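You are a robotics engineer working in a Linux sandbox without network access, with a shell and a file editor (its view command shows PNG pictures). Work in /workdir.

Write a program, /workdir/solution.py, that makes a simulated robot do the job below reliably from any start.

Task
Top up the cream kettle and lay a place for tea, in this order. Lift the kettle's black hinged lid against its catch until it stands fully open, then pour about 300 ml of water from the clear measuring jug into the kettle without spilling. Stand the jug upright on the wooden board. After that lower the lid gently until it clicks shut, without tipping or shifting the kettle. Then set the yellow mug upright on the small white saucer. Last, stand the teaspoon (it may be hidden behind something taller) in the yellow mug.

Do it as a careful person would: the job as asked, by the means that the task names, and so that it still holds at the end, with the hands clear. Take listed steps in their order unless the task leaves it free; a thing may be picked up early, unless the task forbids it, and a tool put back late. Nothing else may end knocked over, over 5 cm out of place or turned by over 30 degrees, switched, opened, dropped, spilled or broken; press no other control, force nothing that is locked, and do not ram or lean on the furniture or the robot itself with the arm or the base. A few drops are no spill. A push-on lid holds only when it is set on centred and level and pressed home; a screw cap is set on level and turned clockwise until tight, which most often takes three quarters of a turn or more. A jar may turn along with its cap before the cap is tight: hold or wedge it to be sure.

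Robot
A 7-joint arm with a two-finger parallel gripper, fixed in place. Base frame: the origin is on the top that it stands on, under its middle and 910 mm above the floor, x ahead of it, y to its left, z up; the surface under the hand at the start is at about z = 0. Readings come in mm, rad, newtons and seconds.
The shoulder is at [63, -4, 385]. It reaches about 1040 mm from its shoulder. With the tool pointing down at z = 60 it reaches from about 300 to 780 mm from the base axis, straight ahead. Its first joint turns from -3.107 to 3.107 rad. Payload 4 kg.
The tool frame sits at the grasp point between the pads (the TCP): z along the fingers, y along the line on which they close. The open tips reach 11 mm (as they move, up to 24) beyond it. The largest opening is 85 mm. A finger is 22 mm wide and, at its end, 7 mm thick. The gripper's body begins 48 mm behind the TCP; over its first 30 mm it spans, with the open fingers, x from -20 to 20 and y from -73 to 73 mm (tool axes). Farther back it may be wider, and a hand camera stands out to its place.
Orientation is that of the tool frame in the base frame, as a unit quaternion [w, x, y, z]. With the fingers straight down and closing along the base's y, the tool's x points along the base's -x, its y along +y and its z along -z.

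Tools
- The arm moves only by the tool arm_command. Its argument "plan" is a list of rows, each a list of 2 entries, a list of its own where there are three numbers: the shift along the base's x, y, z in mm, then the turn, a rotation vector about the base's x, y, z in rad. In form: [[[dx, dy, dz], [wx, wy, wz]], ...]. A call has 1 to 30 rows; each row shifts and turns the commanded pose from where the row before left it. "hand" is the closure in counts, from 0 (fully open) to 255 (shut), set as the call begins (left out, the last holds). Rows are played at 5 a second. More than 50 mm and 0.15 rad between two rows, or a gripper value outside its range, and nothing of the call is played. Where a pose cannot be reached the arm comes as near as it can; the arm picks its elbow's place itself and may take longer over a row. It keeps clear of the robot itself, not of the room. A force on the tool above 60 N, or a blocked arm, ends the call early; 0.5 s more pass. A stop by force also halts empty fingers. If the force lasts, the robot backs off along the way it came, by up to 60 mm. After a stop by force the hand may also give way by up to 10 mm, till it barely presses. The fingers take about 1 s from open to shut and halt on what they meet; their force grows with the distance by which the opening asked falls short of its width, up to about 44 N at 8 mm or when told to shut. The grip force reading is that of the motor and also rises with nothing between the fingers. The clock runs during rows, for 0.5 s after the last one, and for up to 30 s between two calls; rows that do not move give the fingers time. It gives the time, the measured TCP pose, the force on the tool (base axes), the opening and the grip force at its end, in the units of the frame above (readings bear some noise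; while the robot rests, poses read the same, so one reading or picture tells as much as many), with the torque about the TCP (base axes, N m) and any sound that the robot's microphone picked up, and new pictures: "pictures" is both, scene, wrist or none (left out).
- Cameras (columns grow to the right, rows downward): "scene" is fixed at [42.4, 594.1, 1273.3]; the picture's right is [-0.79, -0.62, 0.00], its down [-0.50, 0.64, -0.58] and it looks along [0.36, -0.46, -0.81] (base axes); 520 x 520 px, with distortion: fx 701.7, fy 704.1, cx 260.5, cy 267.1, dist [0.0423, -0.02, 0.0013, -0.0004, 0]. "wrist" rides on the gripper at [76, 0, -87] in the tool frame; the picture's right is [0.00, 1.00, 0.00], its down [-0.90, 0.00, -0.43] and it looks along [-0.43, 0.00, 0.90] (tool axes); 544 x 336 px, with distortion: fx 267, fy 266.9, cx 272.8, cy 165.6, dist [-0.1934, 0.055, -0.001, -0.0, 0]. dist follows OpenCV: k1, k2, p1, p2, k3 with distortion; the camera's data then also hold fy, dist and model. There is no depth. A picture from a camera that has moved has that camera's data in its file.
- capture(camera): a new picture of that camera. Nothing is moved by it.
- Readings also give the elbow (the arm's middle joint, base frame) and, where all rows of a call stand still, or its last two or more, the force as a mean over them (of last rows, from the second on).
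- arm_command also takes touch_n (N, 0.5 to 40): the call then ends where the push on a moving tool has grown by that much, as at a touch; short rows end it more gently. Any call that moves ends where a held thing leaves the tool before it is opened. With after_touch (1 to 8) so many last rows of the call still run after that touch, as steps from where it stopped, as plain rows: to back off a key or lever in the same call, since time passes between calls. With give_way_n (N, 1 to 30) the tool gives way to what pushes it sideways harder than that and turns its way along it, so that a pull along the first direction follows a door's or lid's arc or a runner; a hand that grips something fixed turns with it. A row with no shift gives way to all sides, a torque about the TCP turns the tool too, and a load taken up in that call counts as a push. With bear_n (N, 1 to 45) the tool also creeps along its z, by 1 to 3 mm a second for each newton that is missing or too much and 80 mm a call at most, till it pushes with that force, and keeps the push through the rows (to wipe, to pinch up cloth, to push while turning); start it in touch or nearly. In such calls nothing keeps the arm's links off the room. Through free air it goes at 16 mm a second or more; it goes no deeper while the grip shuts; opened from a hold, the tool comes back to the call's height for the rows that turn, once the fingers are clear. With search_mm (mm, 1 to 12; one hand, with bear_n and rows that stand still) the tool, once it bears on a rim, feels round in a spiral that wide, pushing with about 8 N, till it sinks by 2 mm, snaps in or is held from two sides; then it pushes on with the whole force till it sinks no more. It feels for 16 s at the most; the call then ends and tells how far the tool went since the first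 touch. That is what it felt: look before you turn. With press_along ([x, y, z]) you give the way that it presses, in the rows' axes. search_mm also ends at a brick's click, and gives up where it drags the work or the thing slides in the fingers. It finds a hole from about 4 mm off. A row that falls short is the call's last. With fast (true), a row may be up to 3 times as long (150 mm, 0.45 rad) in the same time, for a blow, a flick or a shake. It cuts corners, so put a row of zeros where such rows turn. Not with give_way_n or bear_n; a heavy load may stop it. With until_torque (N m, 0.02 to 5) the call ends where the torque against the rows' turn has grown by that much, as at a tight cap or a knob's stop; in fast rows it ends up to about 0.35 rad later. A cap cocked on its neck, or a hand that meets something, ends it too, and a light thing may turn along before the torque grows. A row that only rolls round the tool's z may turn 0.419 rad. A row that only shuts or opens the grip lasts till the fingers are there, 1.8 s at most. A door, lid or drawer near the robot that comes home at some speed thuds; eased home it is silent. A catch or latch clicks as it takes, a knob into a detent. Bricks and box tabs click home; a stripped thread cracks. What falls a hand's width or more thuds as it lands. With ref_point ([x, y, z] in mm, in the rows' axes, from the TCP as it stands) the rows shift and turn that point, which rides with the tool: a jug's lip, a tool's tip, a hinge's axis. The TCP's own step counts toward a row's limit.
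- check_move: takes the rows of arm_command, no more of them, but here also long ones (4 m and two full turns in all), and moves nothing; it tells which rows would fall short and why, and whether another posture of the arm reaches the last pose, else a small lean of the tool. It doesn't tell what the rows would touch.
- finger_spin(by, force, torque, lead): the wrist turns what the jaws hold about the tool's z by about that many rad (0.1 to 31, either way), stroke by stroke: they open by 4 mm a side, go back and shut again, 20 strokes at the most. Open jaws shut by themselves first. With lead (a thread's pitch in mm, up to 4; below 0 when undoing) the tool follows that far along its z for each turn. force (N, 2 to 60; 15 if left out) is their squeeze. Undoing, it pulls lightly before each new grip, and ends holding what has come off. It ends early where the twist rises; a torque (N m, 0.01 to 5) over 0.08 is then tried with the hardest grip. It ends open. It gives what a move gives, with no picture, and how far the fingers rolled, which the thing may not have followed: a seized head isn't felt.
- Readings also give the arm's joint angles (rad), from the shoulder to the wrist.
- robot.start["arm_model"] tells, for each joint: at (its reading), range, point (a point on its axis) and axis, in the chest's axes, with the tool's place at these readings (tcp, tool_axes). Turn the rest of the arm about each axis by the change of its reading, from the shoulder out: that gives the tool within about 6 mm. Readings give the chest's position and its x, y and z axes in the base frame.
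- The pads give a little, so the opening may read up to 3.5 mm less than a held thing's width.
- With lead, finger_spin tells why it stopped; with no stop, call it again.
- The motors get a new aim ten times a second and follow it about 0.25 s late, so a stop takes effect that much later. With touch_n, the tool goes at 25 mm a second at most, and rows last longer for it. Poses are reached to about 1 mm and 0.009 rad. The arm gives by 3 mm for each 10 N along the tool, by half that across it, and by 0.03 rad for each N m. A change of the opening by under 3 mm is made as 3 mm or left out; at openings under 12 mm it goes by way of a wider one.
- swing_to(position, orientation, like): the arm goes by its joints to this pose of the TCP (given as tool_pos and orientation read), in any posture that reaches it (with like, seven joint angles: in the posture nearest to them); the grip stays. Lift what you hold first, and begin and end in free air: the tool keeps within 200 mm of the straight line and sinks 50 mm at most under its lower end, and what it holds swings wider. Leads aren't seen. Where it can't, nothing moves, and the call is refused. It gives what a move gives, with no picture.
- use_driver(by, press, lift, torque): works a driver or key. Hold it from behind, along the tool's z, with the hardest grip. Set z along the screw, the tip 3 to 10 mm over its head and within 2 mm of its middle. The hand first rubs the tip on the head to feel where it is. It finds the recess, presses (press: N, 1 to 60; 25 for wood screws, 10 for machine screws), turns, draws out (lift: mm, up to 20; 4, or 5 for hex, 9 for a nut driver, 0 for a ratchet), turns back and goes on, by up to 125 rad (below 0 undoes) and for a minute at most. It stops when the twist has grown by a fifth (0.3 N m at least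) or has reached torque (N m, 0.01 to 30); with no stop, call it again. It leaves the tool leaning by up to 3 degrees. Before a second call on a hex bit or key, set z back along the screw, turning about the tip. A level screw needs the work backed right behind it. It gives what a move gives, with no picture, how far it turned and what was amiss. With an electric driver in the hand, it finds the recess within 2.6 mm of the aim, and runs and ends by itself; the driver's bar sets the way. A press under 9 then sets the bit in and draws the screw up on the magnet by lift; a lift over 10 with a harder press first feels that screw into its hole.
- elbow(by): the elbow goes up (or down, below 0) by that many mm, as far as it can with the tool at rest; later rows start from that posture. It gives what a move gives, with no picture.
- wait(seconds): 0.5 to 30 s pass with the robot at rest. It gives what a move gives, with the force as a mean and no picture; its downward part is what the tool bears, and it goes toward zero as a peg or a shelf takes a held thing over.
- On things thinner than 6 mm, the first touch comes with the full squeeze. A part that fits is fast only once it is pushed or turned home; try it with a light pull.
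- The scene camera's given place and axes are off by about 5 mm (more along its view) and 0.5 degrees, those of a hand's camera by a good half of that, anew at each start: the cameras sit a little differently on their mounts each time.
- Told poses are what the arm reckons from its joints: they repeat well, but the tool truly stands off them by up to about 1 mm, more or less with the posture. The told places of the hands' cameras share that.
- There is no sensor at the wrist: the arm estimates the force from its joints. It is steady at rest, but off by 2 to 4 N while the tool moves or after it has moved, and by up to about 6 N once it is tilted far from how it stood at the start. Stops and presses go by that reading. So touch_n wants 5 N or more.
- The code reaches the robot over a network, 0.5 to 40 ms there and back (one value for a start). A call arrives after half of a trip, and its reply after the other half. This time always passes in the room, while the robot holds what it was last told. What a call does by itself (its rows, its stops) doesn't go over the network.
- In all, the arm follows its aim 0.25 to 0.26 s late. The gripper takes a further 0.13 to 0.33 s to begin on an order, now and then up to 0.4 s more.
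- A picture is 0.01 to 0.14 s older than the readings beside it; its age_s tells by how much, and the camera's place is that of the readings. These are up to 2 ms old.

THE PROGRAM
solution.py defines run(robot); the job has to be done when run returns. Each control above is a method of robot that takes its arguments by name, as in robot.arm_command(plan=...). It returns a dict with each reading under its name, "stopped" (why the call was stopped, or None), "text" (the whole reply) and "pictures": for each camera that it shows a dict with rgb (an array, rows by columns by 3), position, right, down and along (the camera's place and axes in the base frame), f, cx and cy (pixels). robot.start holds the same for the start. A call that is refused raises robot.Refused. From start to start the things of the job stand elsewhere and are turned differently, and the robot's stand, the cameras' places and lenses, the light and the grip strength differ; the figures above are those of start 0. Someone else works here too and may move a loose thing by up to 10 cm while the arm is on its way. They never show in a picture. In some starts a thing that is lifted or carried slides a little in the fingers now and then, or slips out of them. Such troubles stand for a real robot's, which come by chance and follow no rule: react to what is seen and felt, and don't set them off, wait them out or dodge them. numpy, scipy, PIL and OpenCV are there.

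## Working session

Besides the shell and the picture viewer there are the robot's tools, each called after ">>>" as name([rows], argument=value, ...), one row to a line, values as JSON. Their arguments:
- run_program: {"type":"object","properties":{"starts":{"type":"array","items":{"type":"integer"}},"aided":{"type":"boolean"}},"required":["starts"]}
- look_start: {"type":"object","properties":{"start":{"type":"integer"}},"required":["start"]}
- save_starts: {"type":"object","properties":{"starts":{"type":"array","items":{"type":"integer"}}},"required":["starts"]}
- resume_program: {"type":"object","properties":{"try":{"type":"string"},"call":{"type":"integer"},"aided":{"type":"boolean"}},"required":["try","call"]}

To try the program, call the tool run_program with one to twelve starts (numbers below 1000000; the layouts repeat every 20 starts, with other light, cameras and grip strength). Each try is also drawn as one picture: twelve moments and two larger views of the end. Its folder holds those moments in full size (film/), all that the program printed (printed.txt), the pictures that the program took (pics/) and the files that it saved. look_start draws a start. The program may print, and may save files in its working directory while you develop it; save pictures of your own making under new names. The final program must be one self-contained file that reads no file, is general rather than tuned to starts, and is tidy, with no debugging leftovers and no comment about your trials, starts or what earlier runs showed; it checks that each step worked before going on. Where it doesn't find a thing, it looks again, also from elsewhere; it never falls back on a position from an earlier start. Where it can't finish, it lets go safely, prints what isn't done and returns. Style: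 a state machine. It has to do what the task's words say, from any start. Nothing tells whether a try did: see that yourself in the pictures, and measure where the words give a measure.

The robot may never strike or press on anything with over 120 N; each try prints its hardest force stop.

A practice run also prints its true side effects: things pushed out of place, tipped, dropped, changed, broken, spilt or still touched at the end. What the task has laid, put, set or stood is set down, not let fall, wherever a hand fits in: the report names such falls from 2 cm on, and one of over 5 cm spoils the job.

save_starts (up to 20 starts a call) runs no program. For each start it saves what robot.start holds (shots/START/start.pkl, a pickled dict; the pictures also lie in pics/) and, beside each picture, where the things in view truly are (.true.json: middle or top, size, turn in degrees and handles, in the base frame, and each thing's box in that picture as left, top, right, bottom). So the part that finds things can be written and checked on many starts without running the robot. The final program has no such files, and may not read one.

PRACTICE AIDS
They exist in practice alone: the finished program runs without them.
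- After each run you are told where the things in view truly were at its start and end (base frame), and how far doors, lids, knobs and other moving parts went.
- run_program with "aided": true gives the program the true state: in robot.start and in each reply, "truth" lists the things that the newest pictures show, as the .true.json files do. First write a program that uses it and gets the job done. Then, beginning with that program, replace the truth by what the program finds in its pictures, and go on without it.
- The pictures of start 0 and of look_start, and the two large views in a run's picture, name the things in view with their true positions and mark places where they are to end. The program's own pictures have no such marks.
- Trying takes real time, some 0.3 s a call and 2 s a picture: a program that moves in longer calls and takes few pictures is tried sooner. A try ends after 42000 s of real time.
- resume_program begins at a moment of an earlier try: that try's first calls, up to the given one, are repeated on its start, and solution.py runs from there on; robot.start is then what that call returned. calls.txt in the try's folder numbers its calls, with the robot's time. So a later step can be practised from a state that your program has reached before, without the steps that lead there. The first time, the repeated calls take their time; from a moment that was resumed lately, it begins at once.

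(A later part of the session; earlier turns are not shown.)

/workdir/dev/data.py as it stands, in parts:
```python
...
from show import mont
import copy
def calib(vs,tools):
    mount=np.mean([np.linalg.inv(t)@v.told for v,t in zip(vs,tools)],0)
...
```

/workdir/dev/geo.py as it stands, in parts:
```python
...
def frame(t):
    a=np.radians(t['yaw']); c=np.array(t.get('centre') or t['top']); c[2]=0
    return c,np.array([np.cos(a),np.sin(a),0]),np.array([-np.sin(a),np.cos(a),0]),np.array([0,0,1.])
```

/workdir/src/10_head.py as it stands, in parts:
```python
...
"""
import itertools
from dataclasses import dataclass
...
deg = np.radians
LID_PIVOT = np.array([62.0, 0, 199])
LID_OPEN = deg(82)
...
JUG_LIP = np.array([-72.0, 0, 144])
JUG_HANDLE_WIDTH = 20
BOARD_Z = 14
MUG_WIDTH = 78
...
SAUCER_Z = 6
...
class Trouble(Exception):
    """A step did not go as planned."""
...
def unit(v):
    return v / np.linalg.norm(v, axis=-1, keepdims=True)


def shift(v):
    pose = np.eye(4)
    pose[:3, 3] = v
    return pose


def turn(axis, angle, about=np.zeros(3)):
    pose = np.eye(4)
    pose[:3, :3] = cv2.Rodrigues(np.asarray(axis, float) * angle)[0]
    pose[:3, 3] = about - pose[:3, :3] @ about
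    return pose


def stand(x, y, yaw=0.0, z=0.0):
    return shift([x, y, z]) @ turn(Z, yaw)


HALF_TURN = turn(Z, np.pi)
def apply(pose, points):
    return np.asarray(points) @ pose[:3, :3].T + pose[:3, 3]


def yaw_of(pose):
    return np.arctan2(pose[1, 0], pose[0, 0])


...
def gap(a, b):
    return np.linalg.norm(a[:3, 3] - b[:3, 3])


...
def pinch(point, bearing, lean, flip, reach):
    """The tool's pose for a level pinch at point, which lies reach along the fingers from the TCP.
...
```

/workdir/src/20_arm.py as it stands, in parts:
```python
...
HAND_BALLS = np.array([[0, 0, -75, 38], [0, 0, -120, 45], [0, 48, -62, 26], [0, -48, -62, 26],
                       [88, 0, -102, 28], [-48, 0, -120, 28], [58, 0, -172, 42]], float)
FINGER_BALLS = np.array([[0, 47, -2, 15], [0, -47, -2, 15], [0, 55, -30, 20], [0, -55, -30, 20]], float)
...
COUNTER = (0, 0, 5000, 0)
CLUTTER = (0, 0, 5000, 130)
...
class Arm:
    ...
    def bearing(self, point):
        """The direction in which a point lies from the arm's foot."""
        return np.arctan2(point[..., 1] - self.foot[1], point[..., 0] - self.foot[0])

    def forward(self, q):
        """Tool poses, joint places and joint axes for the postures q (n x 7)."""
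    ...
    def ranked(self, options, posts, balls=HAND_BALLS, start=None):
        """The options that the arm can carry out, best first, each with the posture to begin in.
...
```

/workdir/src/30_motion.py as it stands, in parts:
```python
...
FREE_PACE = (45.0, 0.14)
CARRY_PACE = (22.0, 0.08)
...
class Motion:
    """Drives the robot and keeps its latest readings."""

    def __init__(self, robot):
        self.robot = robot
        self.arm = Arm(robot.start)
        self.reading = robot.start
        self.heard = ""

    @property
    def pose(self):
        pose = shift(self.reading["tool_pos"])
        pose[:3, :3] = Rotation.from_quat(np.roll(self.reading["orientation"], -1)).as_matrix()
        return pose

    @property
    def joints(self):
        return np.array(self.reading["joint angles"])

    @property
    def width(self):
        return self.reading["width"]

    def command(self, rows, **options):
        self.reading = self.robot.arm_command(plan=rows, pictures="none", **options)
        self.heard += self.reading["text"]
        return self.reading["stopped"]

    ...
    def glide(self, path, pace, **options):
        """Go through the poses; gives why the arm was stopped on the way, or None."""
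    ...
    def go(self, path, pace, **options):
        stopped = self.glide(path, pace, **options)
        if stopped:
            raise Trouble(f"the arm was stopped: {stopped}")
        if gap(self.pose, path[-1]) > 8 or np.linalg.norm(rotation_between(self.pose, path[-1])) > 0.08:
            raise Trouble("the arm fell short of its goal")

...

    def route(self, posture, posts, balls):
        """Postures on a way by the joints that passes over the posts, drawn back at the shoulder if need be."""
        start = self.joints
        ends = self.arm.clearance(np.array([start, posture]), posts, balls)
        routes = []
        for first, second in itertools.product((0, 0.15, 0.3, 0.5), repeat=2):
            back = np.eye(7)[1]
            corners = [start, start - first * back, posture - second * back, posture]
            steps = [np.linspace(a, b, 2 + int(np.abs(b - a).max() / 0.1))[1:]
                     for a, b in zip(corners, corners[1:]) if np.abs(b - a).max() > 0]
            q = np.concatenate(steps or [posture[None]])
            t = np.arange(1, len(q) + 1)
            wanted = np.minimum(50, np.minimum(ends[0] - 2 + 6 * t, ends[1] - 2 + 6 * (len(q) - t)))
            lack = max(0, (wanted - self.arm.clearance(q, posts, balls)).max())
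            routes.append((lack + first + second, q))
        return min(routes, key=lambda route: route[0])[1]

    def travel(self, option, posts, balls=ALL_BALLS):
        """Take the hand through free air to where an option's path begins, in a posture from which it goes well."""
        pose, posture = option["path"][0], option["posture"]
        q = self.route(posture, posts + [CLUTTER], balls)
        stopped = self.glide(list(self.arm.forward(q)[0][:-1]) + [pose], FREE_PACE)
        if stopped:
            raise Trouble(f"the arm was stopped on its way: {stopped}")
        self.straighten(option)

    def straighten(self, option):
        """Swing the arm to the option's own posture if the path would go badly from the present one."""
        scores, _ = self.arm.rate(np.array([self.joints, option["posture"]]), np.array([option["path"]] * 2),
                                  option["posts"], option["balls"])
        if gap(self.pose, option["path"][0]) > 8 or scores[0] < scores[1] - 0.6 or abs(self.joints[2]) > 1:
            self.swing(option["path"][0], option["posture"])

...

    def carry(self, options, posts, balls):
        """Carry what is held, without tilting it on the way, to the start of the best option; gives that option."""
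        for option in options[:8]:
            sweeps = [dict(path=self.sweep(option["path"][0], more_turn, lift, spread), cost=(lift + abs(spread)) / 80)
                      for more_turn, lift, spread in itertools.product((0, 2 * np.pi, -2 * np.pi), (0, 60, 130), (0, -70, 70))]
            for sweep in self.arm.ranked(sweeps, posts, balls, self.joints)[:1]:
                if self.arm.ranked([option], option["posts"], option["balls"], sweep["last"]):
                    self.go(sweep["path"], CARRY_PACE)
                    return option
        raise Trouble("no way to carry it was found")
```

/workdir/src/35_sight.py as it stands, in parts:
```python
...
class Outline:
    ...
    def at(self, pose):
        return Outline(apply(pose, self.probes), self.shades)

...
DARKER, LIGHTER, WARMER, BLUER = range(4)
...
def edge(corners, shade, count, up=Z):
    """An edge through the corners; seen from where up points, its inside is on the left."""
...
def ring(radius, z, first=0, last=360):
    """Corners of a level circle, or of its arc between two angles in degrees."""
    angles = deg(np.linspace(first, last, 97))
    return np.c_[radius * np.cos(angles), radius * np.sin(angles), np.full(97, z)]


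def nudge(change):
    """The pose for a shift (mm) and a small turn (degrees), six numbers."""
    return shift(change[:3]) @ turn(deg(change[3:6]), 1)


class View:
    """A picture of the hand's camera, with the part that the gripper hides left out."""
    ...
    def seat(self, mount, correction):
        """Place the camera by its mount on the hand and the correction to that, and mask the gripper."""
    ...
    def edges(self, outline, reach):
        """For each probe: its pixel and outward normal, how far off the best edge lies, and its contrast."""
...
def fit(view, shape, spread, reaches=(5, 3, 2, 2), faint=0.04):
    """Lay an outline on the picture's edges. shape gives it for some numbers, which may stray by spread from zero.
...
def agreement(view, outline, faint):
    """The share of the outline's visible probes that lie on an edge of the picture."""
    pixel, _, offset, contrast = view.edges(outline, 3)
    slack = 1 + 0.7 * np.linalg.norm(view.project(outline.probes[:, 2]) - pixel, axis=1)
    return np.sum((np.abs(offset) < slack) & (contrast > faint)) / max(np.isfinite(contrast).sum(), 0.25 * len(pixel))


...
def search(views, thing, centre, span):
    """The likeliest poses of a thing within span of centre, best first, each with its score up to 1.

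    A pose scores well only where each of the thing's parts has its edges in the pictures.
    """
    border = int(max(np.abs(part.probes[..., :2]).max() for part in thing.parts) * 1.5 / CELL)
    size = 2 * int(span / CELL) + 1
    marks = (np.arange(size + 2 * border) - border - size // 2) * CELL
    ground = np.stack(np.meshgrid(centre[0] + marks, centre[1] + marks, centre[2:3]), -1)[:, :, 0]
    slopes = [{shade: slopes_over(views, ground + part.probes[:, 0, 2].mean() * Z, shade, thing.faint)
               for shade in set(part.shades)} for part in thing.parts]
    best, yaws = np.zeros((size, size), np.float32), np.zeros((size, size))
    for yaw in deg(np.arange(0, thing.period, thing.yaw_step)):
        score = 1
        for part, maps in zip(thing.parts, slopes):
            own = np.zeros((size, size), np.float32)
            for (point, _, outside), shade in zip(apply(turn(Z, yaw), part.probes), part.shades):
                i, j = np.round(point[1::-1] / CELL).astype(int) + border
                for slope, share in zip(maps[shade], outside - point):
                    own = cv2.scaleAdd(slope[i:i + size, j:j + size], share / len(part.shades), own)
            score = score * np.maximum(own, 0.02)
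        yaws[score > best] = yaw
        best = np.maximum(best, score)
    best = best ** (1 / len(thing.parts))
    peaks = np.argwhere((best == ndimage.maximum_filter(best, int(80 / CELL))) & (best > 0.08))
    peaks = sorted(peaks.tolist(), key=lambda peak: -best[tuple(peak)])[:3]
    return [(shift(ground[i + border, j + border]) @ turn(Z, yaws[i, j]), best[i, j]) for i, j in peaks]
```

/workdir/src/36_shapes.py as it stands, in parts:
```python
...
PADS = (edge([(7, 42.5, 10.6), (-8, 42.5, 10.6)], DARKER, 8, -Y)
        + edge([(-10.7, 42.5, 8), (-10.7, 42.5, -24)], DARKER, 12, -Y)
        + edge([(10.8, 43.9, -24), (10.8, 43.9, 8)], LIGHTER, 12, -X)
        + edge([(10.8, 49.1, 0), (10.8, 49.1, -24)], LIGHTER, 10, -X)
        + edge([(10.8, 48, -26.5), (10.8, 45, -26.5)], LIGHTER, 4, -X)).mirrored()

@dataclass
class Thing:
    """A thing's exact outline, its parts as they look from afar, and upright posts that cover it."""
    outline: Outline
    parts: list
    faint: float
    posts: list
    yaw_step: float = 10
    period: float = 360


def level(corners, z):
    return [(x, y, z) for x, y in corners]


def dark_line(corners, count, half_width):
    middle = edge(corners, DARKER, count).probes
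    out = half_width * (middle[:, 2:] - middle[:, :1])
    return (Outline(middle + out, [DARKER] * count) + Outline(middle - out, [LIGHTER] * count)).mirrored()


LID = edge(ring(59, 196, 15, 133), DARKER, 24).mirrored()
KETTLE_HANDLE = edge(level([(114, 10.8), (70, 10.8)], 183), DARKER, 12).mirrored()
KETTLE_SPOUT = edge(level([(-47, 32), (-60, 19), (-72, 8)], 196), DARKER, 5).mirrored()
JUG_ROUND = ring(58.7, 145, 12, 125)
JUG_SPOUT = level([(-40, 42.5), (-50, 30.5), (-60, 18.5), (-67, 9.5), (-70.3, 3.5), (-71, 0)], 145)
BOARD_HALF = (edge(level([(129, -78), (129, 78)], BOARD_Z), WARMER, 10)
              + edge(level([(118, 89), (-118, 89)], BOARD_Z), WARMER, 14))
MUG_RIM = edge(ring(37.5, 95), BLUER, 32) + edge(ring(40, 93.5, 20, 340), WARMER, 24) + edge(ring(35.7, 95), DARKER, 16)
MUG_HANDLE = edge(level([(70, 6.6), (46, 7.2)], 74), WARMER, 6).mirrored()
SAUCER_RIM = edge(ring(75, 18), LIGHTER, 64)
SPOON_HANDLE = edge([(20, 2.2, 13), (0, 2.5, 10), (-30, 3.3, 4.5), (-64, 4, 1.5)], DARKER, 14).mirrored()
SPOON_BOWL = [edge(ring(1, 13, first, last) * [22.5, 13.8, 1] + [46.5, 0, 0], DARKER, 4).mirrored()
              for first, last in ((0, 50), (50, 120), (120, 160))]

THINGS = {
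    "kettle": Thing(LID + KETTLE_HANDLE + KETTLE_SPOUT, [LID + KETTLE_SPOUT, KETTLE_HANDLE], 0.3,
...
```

View /workdir/view/a.png

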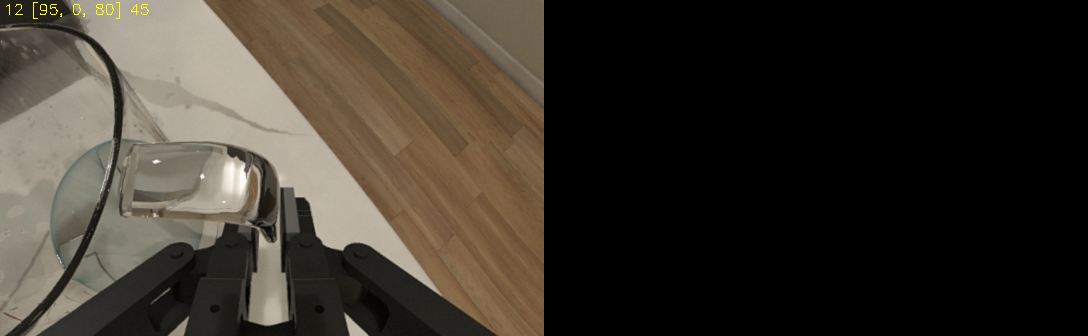

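```bash
cd /workdir && python3 - <<'EOF'
import re
p='src/30_motion.py'; s=open(p).read()
s=s.replace('''        self.heard = ""

    @property
    def pose''','''        self.heard = ""
        self.load = None

    @property
    def pose''')
s=s.replace('''    def command(self, rows''','''    @property
    def balls(self):
        """Balls that cover the hand, with its open fingers or with what they hold."""
        return np.r_[HAND_BALLS, FINGER_BALLS if self.load is None else self.load]

    def command(self, rows''')
s=s.replace('''    def route(self, posture, posts, balls):''','''    def route(self, posture, posts):''')
s=s.replace('''        start = self.joints
        ends =''','''        start, balls = self.joints, self.balls
        ends =''')
i=s.index('    def travel(')
j=s.index('    def straighten(')
s=s[:i]+'''    def reach(self, options, posts):
        """Take the hand over the posts to where the best of the ranked options begins; gives that option."""
        if not options:
            raise Trouble("it is out of the arm's reach")
        return self.travel(options[0], posts) if self.load is None else self.carry(options, posts)

    def travel(self, option, posts):
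        q = self.route(option["posture"], posts + [CLUTTER])
        stopped = self.glide(list(self.arm.forward(q)[0][:-1]) + [option["path"][0]], FREE_PACE)
        if stopped:
            raise Trouble(f"the arm was stopped on its way: {stopped}")
        self.straighten(option)
        return option

'''+s[j:]
i=s.index('    def carry(')
s=s[:i]+'''    def carry(self, options, posts):
        """Carry what is held, without tilting it on the way, to the first option that goes well from here."""
        ways = list(itertools.product((0, 2 * np.pi, -2 * np.pi), (0, 60, 130), (0, -70, 70)))
        for option in options[:12]:
            sweeps = [dict(path=self.sweep(option["path"][0], more_turn, lift, spread), cost=(lift + abs(spread)) / 80)
                      for more_turn, lift, spread in ways]
            for sweep in self.arm.ranked(sweeps, posts, self.balls, self.joints)[:3]:
                if self.arm.ranked([option], option["posts"], option["balls"], sweep["last"]):
                    self.go(sweep["path"], CARRY_PACE)
                    return option
        raise Trouble("no way to carry it was found")


'''
open(p,'w').write(s)

p='src/36_shapes.py'; s=open(p).read()
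i=s.index('@dataclass'); j=s.index('def level(')
s=s[:i]+'''@dataclass
class Thing:
    """How a thing looks and how much room it takes, in its own frame."""
    outline: Outline        # its exact edges
    parts: list             # its parts' edges as they look from afar
    faint: float            # the contrast below which such an edge counts for little
    posts: list             # upright posts that cover it
    middle: tuple           # where to look at it,
    distance: float         # from how far
    tilt: float = 0         # and how many degrees off the vertical
    sure: float = 0.7       # the share of its edges that has to be seen
    yaw_step: float = 10    # degrees between the turns that are tried
    period: float = 360     # degrees after which it looks the same


'''+s[j:]
i=s.index('THINGS = {')
s=s[:i]+'''KETTLE_POSTS = [(0, 0, 60, 198), (0, 0, 78, 90), (-62, 0, 18, 197), (85, 0, 12, 190), (105, 0, 12, 190),
                (128, 0, 12, 170), (55, -97, 22, 30)]

THINGS = {
    "kettle": Thing(LID + KETTLE_HANDLE + KETTLE_SPOUT, [LID + KETTLE_SPOUT, KETTLE_HANDLE], 0.3,
                    KETTLE_POSTS + [(-13, 0, 13, 227)], (30, 0, 197), 260, yaw_step=5),
    "jug": Thing(dark_line(JUG_ROUND, 20, 1.3) + dark_line(JUG_SPOUT, 14, 1.3),
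                 [dark_line(JUG_ROUND, 12, 3), dark_line(JUG_SPOUT[2:], 4, 3)], 0.06,
                 [(0, 0, 60, 146), (-58, 0, 14, 146), (88, 0, 14, 140)], (10, 0, 100), 280, tilt=30, yaw_step=5),
    "board": Thing(BOARD_HALF + BOARD_HALF.at(HALF_TURN), [BOARD_HALF, BOARD_HALF.at(HALF_TURN)], 0.2,
                   [(x, y, 36, BOARD_Z) for x in (-100, -50, 0, 50, 100) for y in (-60, 0, 60)],
                   (0, 0, BOARD_Z), 340, sure=0.6, yaw_step=3, period=180),
    "mug": Thing(MUG_RIM + MUG_HANDLE, [edge(ring(34.5, 95), BLUER, 24), edge(ring(42, 75), WARMER, 24), MUG_HANDLE],
                 0.25, [(0, 0, 40, 95), (62, 0, 16, 85)], (10, 0, 70), 260),
    "saucer": Thing(SAUCER_RIM, [SAUCER_RIM], 0.04, [(0, 0, 75, 19)], (0, 0, 10), 300, period=1),
    "spoon": Thing(sum(SPOON_BOWL, SPOON_HANDLE), [SPOON_HANDLE] + SPOON_BOWL, 0.2,
                   [(x, 0, 22, 14) for x in (-50, -15, 20, 50)], (0, 0, 5), 310, sure=0.6, yaw_step=4),
}
OPEN_KETTLE = Thing(KETTLE_HANDLE + KETTLE_SPOUT, [KETTLE_SPOUT, KETTLE_HANDLE], 0.3,
                    KETTLE_POSTS + [(57, y, 14, 304) for y in (-45, -22, 0, 22, 45)] + [(72, 0, 15, 290)],
                    (10, 0, 197), 330, yaw_step=5)


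def lid_turn(angle):
    return turn(Y, angle, LID_PIVOT)


def water_line(z):
    radius = 46.2 + 0.081 * z
    return edge(ring(radius, z), DARKER, 48) + edge(ring(radius + 0.8, z), BLUER, 48)


'''
open(p,'w').write(s)
EOF
cat > src/40_eyes.py <<'EOF'
# Spots on the counter to look at, as (bearing in degrees, distance, degrees off the vertical).
SURVEY = [(-25, 780, 10), (10, 780, 10), (45, 780, 10), (35, 400, 0), (-15, 400, 0)]
WIDER_SURVEY = [(-60, 600, 0), (-35, 850, 20), (-8, 900, 20), (28, 850, 20), (65, 650, 0), (70, 350, 0), (10, 550, 0)]
WITHIN_REACH = 1000


class Eyes:
    """Finds the things with the hand's camera and keeps track of where they stand."""

    def __init__(self, motion):
        self.motion, self.arm = motion, motion.arm
        self.places, self.rivals = {}, {}
        self.lid = 0.0
        self.first = View(motion.reading["pictures"]["wrist"], motion.width)
        self.mount, self.correction = np.linalg.inv(motion.pose) @ self.first.told, np.eye(4)

    def thing(self, name):
        return OPEN_KETTLE if name == "kettle" and self.lid > LID_OPEN / 2 else THINGS[name]

    def posts(self, *without):
        return [COUNTER] + [(*apply(place, [x, y, 0])[:2], radius, place[2, 3] + height)
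                            for name, place in self.places.items() if name not in without
                            for x, y, radius, height in self.thing(name).posts]

    def support(self, name, place):
        """The height of what a thing stands on at this place."""
        for under, height, half_size in (("board", BOARD_Z, (130, 90)), ("saucer", SAUCER_Z, (25, 25))):
            if name not in ("board", "saucer") and under in self.places:
                if np.all(np.abs(apply(np.linalg.inv(self.places[under]), place[:3, 3])[:2]) < half_size):
                    return height
        return 0

    def snap(self):
        picture = self.motion.robot.capture(camera="wrist")["pictures"]["wrist"]
        return View(picture, self.motion.width).seat(self.mount, self.correction)

    def look(self, target, distance, tilt):
        """Take a picture of a point; what the hand holds stays as upright as it is, below the line of sight."""
        if self.motion.load is None:
            aim, home = Z, self.arm.bearing(target) + np.pi
            attitudes = [(pinch(target, home + deg(side), deg(25.5 + tilt + more), 0, 0), abs(side) / 60 + abs(more) / 10)
                         for side, more in itertools.product((0, 30, -30, 60, -60), (0, 12, -12, 24, -24))]
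        else:
            aim = unit(np.array([0, -0.32, 1]))
            attitudes = [(turn(Z, deg(side)) @ self.motion.pose, abs(side) / 90) for side in range(-180, 180, 20)]
        options = [dict(path=[shift(target - apply(attitude @ self.mount, farther * distance * aim)) @ attitude],
                        cost=cost + 8 * (farther - 1))
                   for (attitude, cost), farther in itertools.product(attitudes, (1, 1.2, 1.45))]
        posts = self.posts()
        self.motion.reach(self.arm.ranked(options, posts + [CLUTTER], self.motion.balls), posts)
        return self.snap()

    def survey(self, spots):
        return [self.look(apply(turn(Z, deg(bearing)), distance * X), 600, tilt) for bearing, distance, tilt in spots]

    def calibrate(self, views):
        """Find how the camera really sits on the hand, from where the open fingers show in the pictures."""
        mean = copy.copy(views[0])
        mean.fields = np.mean([view.fields for view in views], 0)
        mean.camera, mean.clear = np.eye(4), np.ones(mean.fields.shape[1:], np.uint8)
        numbers, _ = fit(mean, lambda change: PADS.at(np.linalg.inv(self.mount @ nudge(change))),
                         [1.5, 1.5, 3, 0.3, 0.3, 0.3], (12, 8, 5, 3, 2, 2), 0.1)
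        self.correction = nudge(numbers)
        for view in views:
            view.seat(self.mount, self.correction)

    def candidates(self, name, views):
        found = search(views, self.thing(name), (600, 100, 0), 700)
        return [place for place in found if np.hypot(*place[:2, 3]) < WITHIN_REACH]

    def take_stock(self):
        views = [self.first] + self.survey(SURVEY)
        self.calibrate(views)
        self.rivals = {name: self.candidates(name, views) for name in THINGS}
        self.places = {name: found.pop(0) for name, found in self.rivals.items() if found}

    def guesses(self, name):
        """Places where a thing may be: where it was, what else looked like it, and what new surveys show."""
        if name in self.places:
            yield self.places[name]
        yield from self.rivals.pop(name, [])
        if self.motion.load is None:
            for spots in (SURVEY, WIDER_SURVEY):
                yield from self.candidates(name, self.survey(spots))

    def match(self, name, view, guess):
        """The thing's exact place in the view if it stands close to the guess, else None."""
        thing = self.thing(name)
        guess = stand(*guess[:2, 3], yaw_of(guess), self.support(name, guess))
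        numbers, share = fit(view, lambda change: thing.outline.at(guess @ stand(*change[:2], deg(change[2]))),
                             [5, 5, 8], faint=min(thing.faint / 2, 0.05))
        return guess @ stand(*numbers[:2], deg(numbers[2])) if share >= thing.sure else None

    def spot(self, name, view, guess):
        """The thing's exact place in the view if it stands anywhere round the guess, else None."""
        for candidate in search([view], self.thing(name), guess[:3, 3], 150):
            place = self.match(name, view, candidate)
            if place is not None:
                return place
        return None

    def locate(self, name):
        """Look at a thing from close by and note its place; gives the view."""
        thing = self.thing(name)
        for guess in self.guesses(name):
            for farther, tilt in ((1, 0), (1, 0), (1.5, 12)):
                view = self.look(apply(guess, thing.middle), farther * thing.distance, thing.tilt + tilt)
                place = self.spot(name, view, guess)
                if place is not None and gap(place, guess) < 40:
                    self.places[name] = place
                    return view
                guess = guess if place is None else place
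        raise Trouble(f"the {name} was not found")

    def confirm(self, name):
        """Make sure, from where the hand is, that a thing still stands at its place, and refine that."""
        place = self.match(name, self.snap(), self.places[name])
        if place is None or gap(place, self.places[name]) > 8:
            raise Trouble(f"the {name} is no longer where it was")
        self.places[name] = place
        return place

    def lid_angle(self, view):
        """How far the lid stands open, as the view shows it."""
        def lid(angle):
            return LID.at(self.places["kettle"] @ lid_turn(angle))
        rough = max(deg(np.arange(0, 85, 2)), key=lambda angle: agreement(view, lid(angle), 0.1))
        numbers, _ = fit(view, lambda change: lid(rough + deg(change[0])), [3])
        return rough + deg(numbers[0])

    def water_ml(self, view):
        """How much water the standing jug holds, from the height of its surface in the view."""
        def line(z):
            return water_line(z).at(self.places["jug"])
        rough = max(np.arange(2, 125, 1.5), key=lambda z: np.nanmean(np.minimum(view.edges(line(z), 2)[3], 0.1)))
        numbers, _ = fit(view, lambda change: line(rough + change[0]), [5], (3, 2, 2), 0.03)
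        return np.interp(rough + numbers[0], JUG_MARKS, 125 * np.arange(len(JUG_MARKS)))

    def grip_on(self, name, grip):
        """How the hand holds a thing now (the tool's pose in the thing's frame), given how it held it before."""
        view, thing = self.snap(), THINGS[name]

        def slid(change):
            return shift([0, 0, 10]) @ nudge(change) @ shift([0, 0, -10]) @ np.linalg.inv(grip)
        numbers, share = fit(view, lambda change: thing.outline.at(view.tool @ slid(change)),
                             [3, 0.5, 3, 3, 4, 3], (20, 12, 8, 5, 3, 3))
        return np.linalg.inv(slid(numbers)) if share > 0.4 else grip


EOF
python3 - <<'EOF'
p='/workdir/src/35_sight.py'; s=open(p).read()
s=s.replace('''best first, each with its score up to 1.''','''best first.''')
s=s.replace('''return [(shift(ground[i + border, j + border]) @ turn(Z, yaws[i, j]), best[i, j]) for i, j in peaks]
''','''return [shift(ground[i + border, j + border]) @ turn(Z, yaws[i, j]) for i, j in peaks]


''')
open(p,'w').write(s)
p='/workdir/src/10_head.py'; s=open(p).read()
s=s.replace('import itertools','import copy\nimport itertools')
s=s.replace('JUG_HANDLE_WIDTH = 20\n','JUG_MARKS = [1, 19, 36, 52, 67, 81.7, 95.5, 108.5, 121.3]  # heights of 0, 125, 250 ... ml\n')
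open(p,'w').write(s)
EOF
```

```text
(no output)
```

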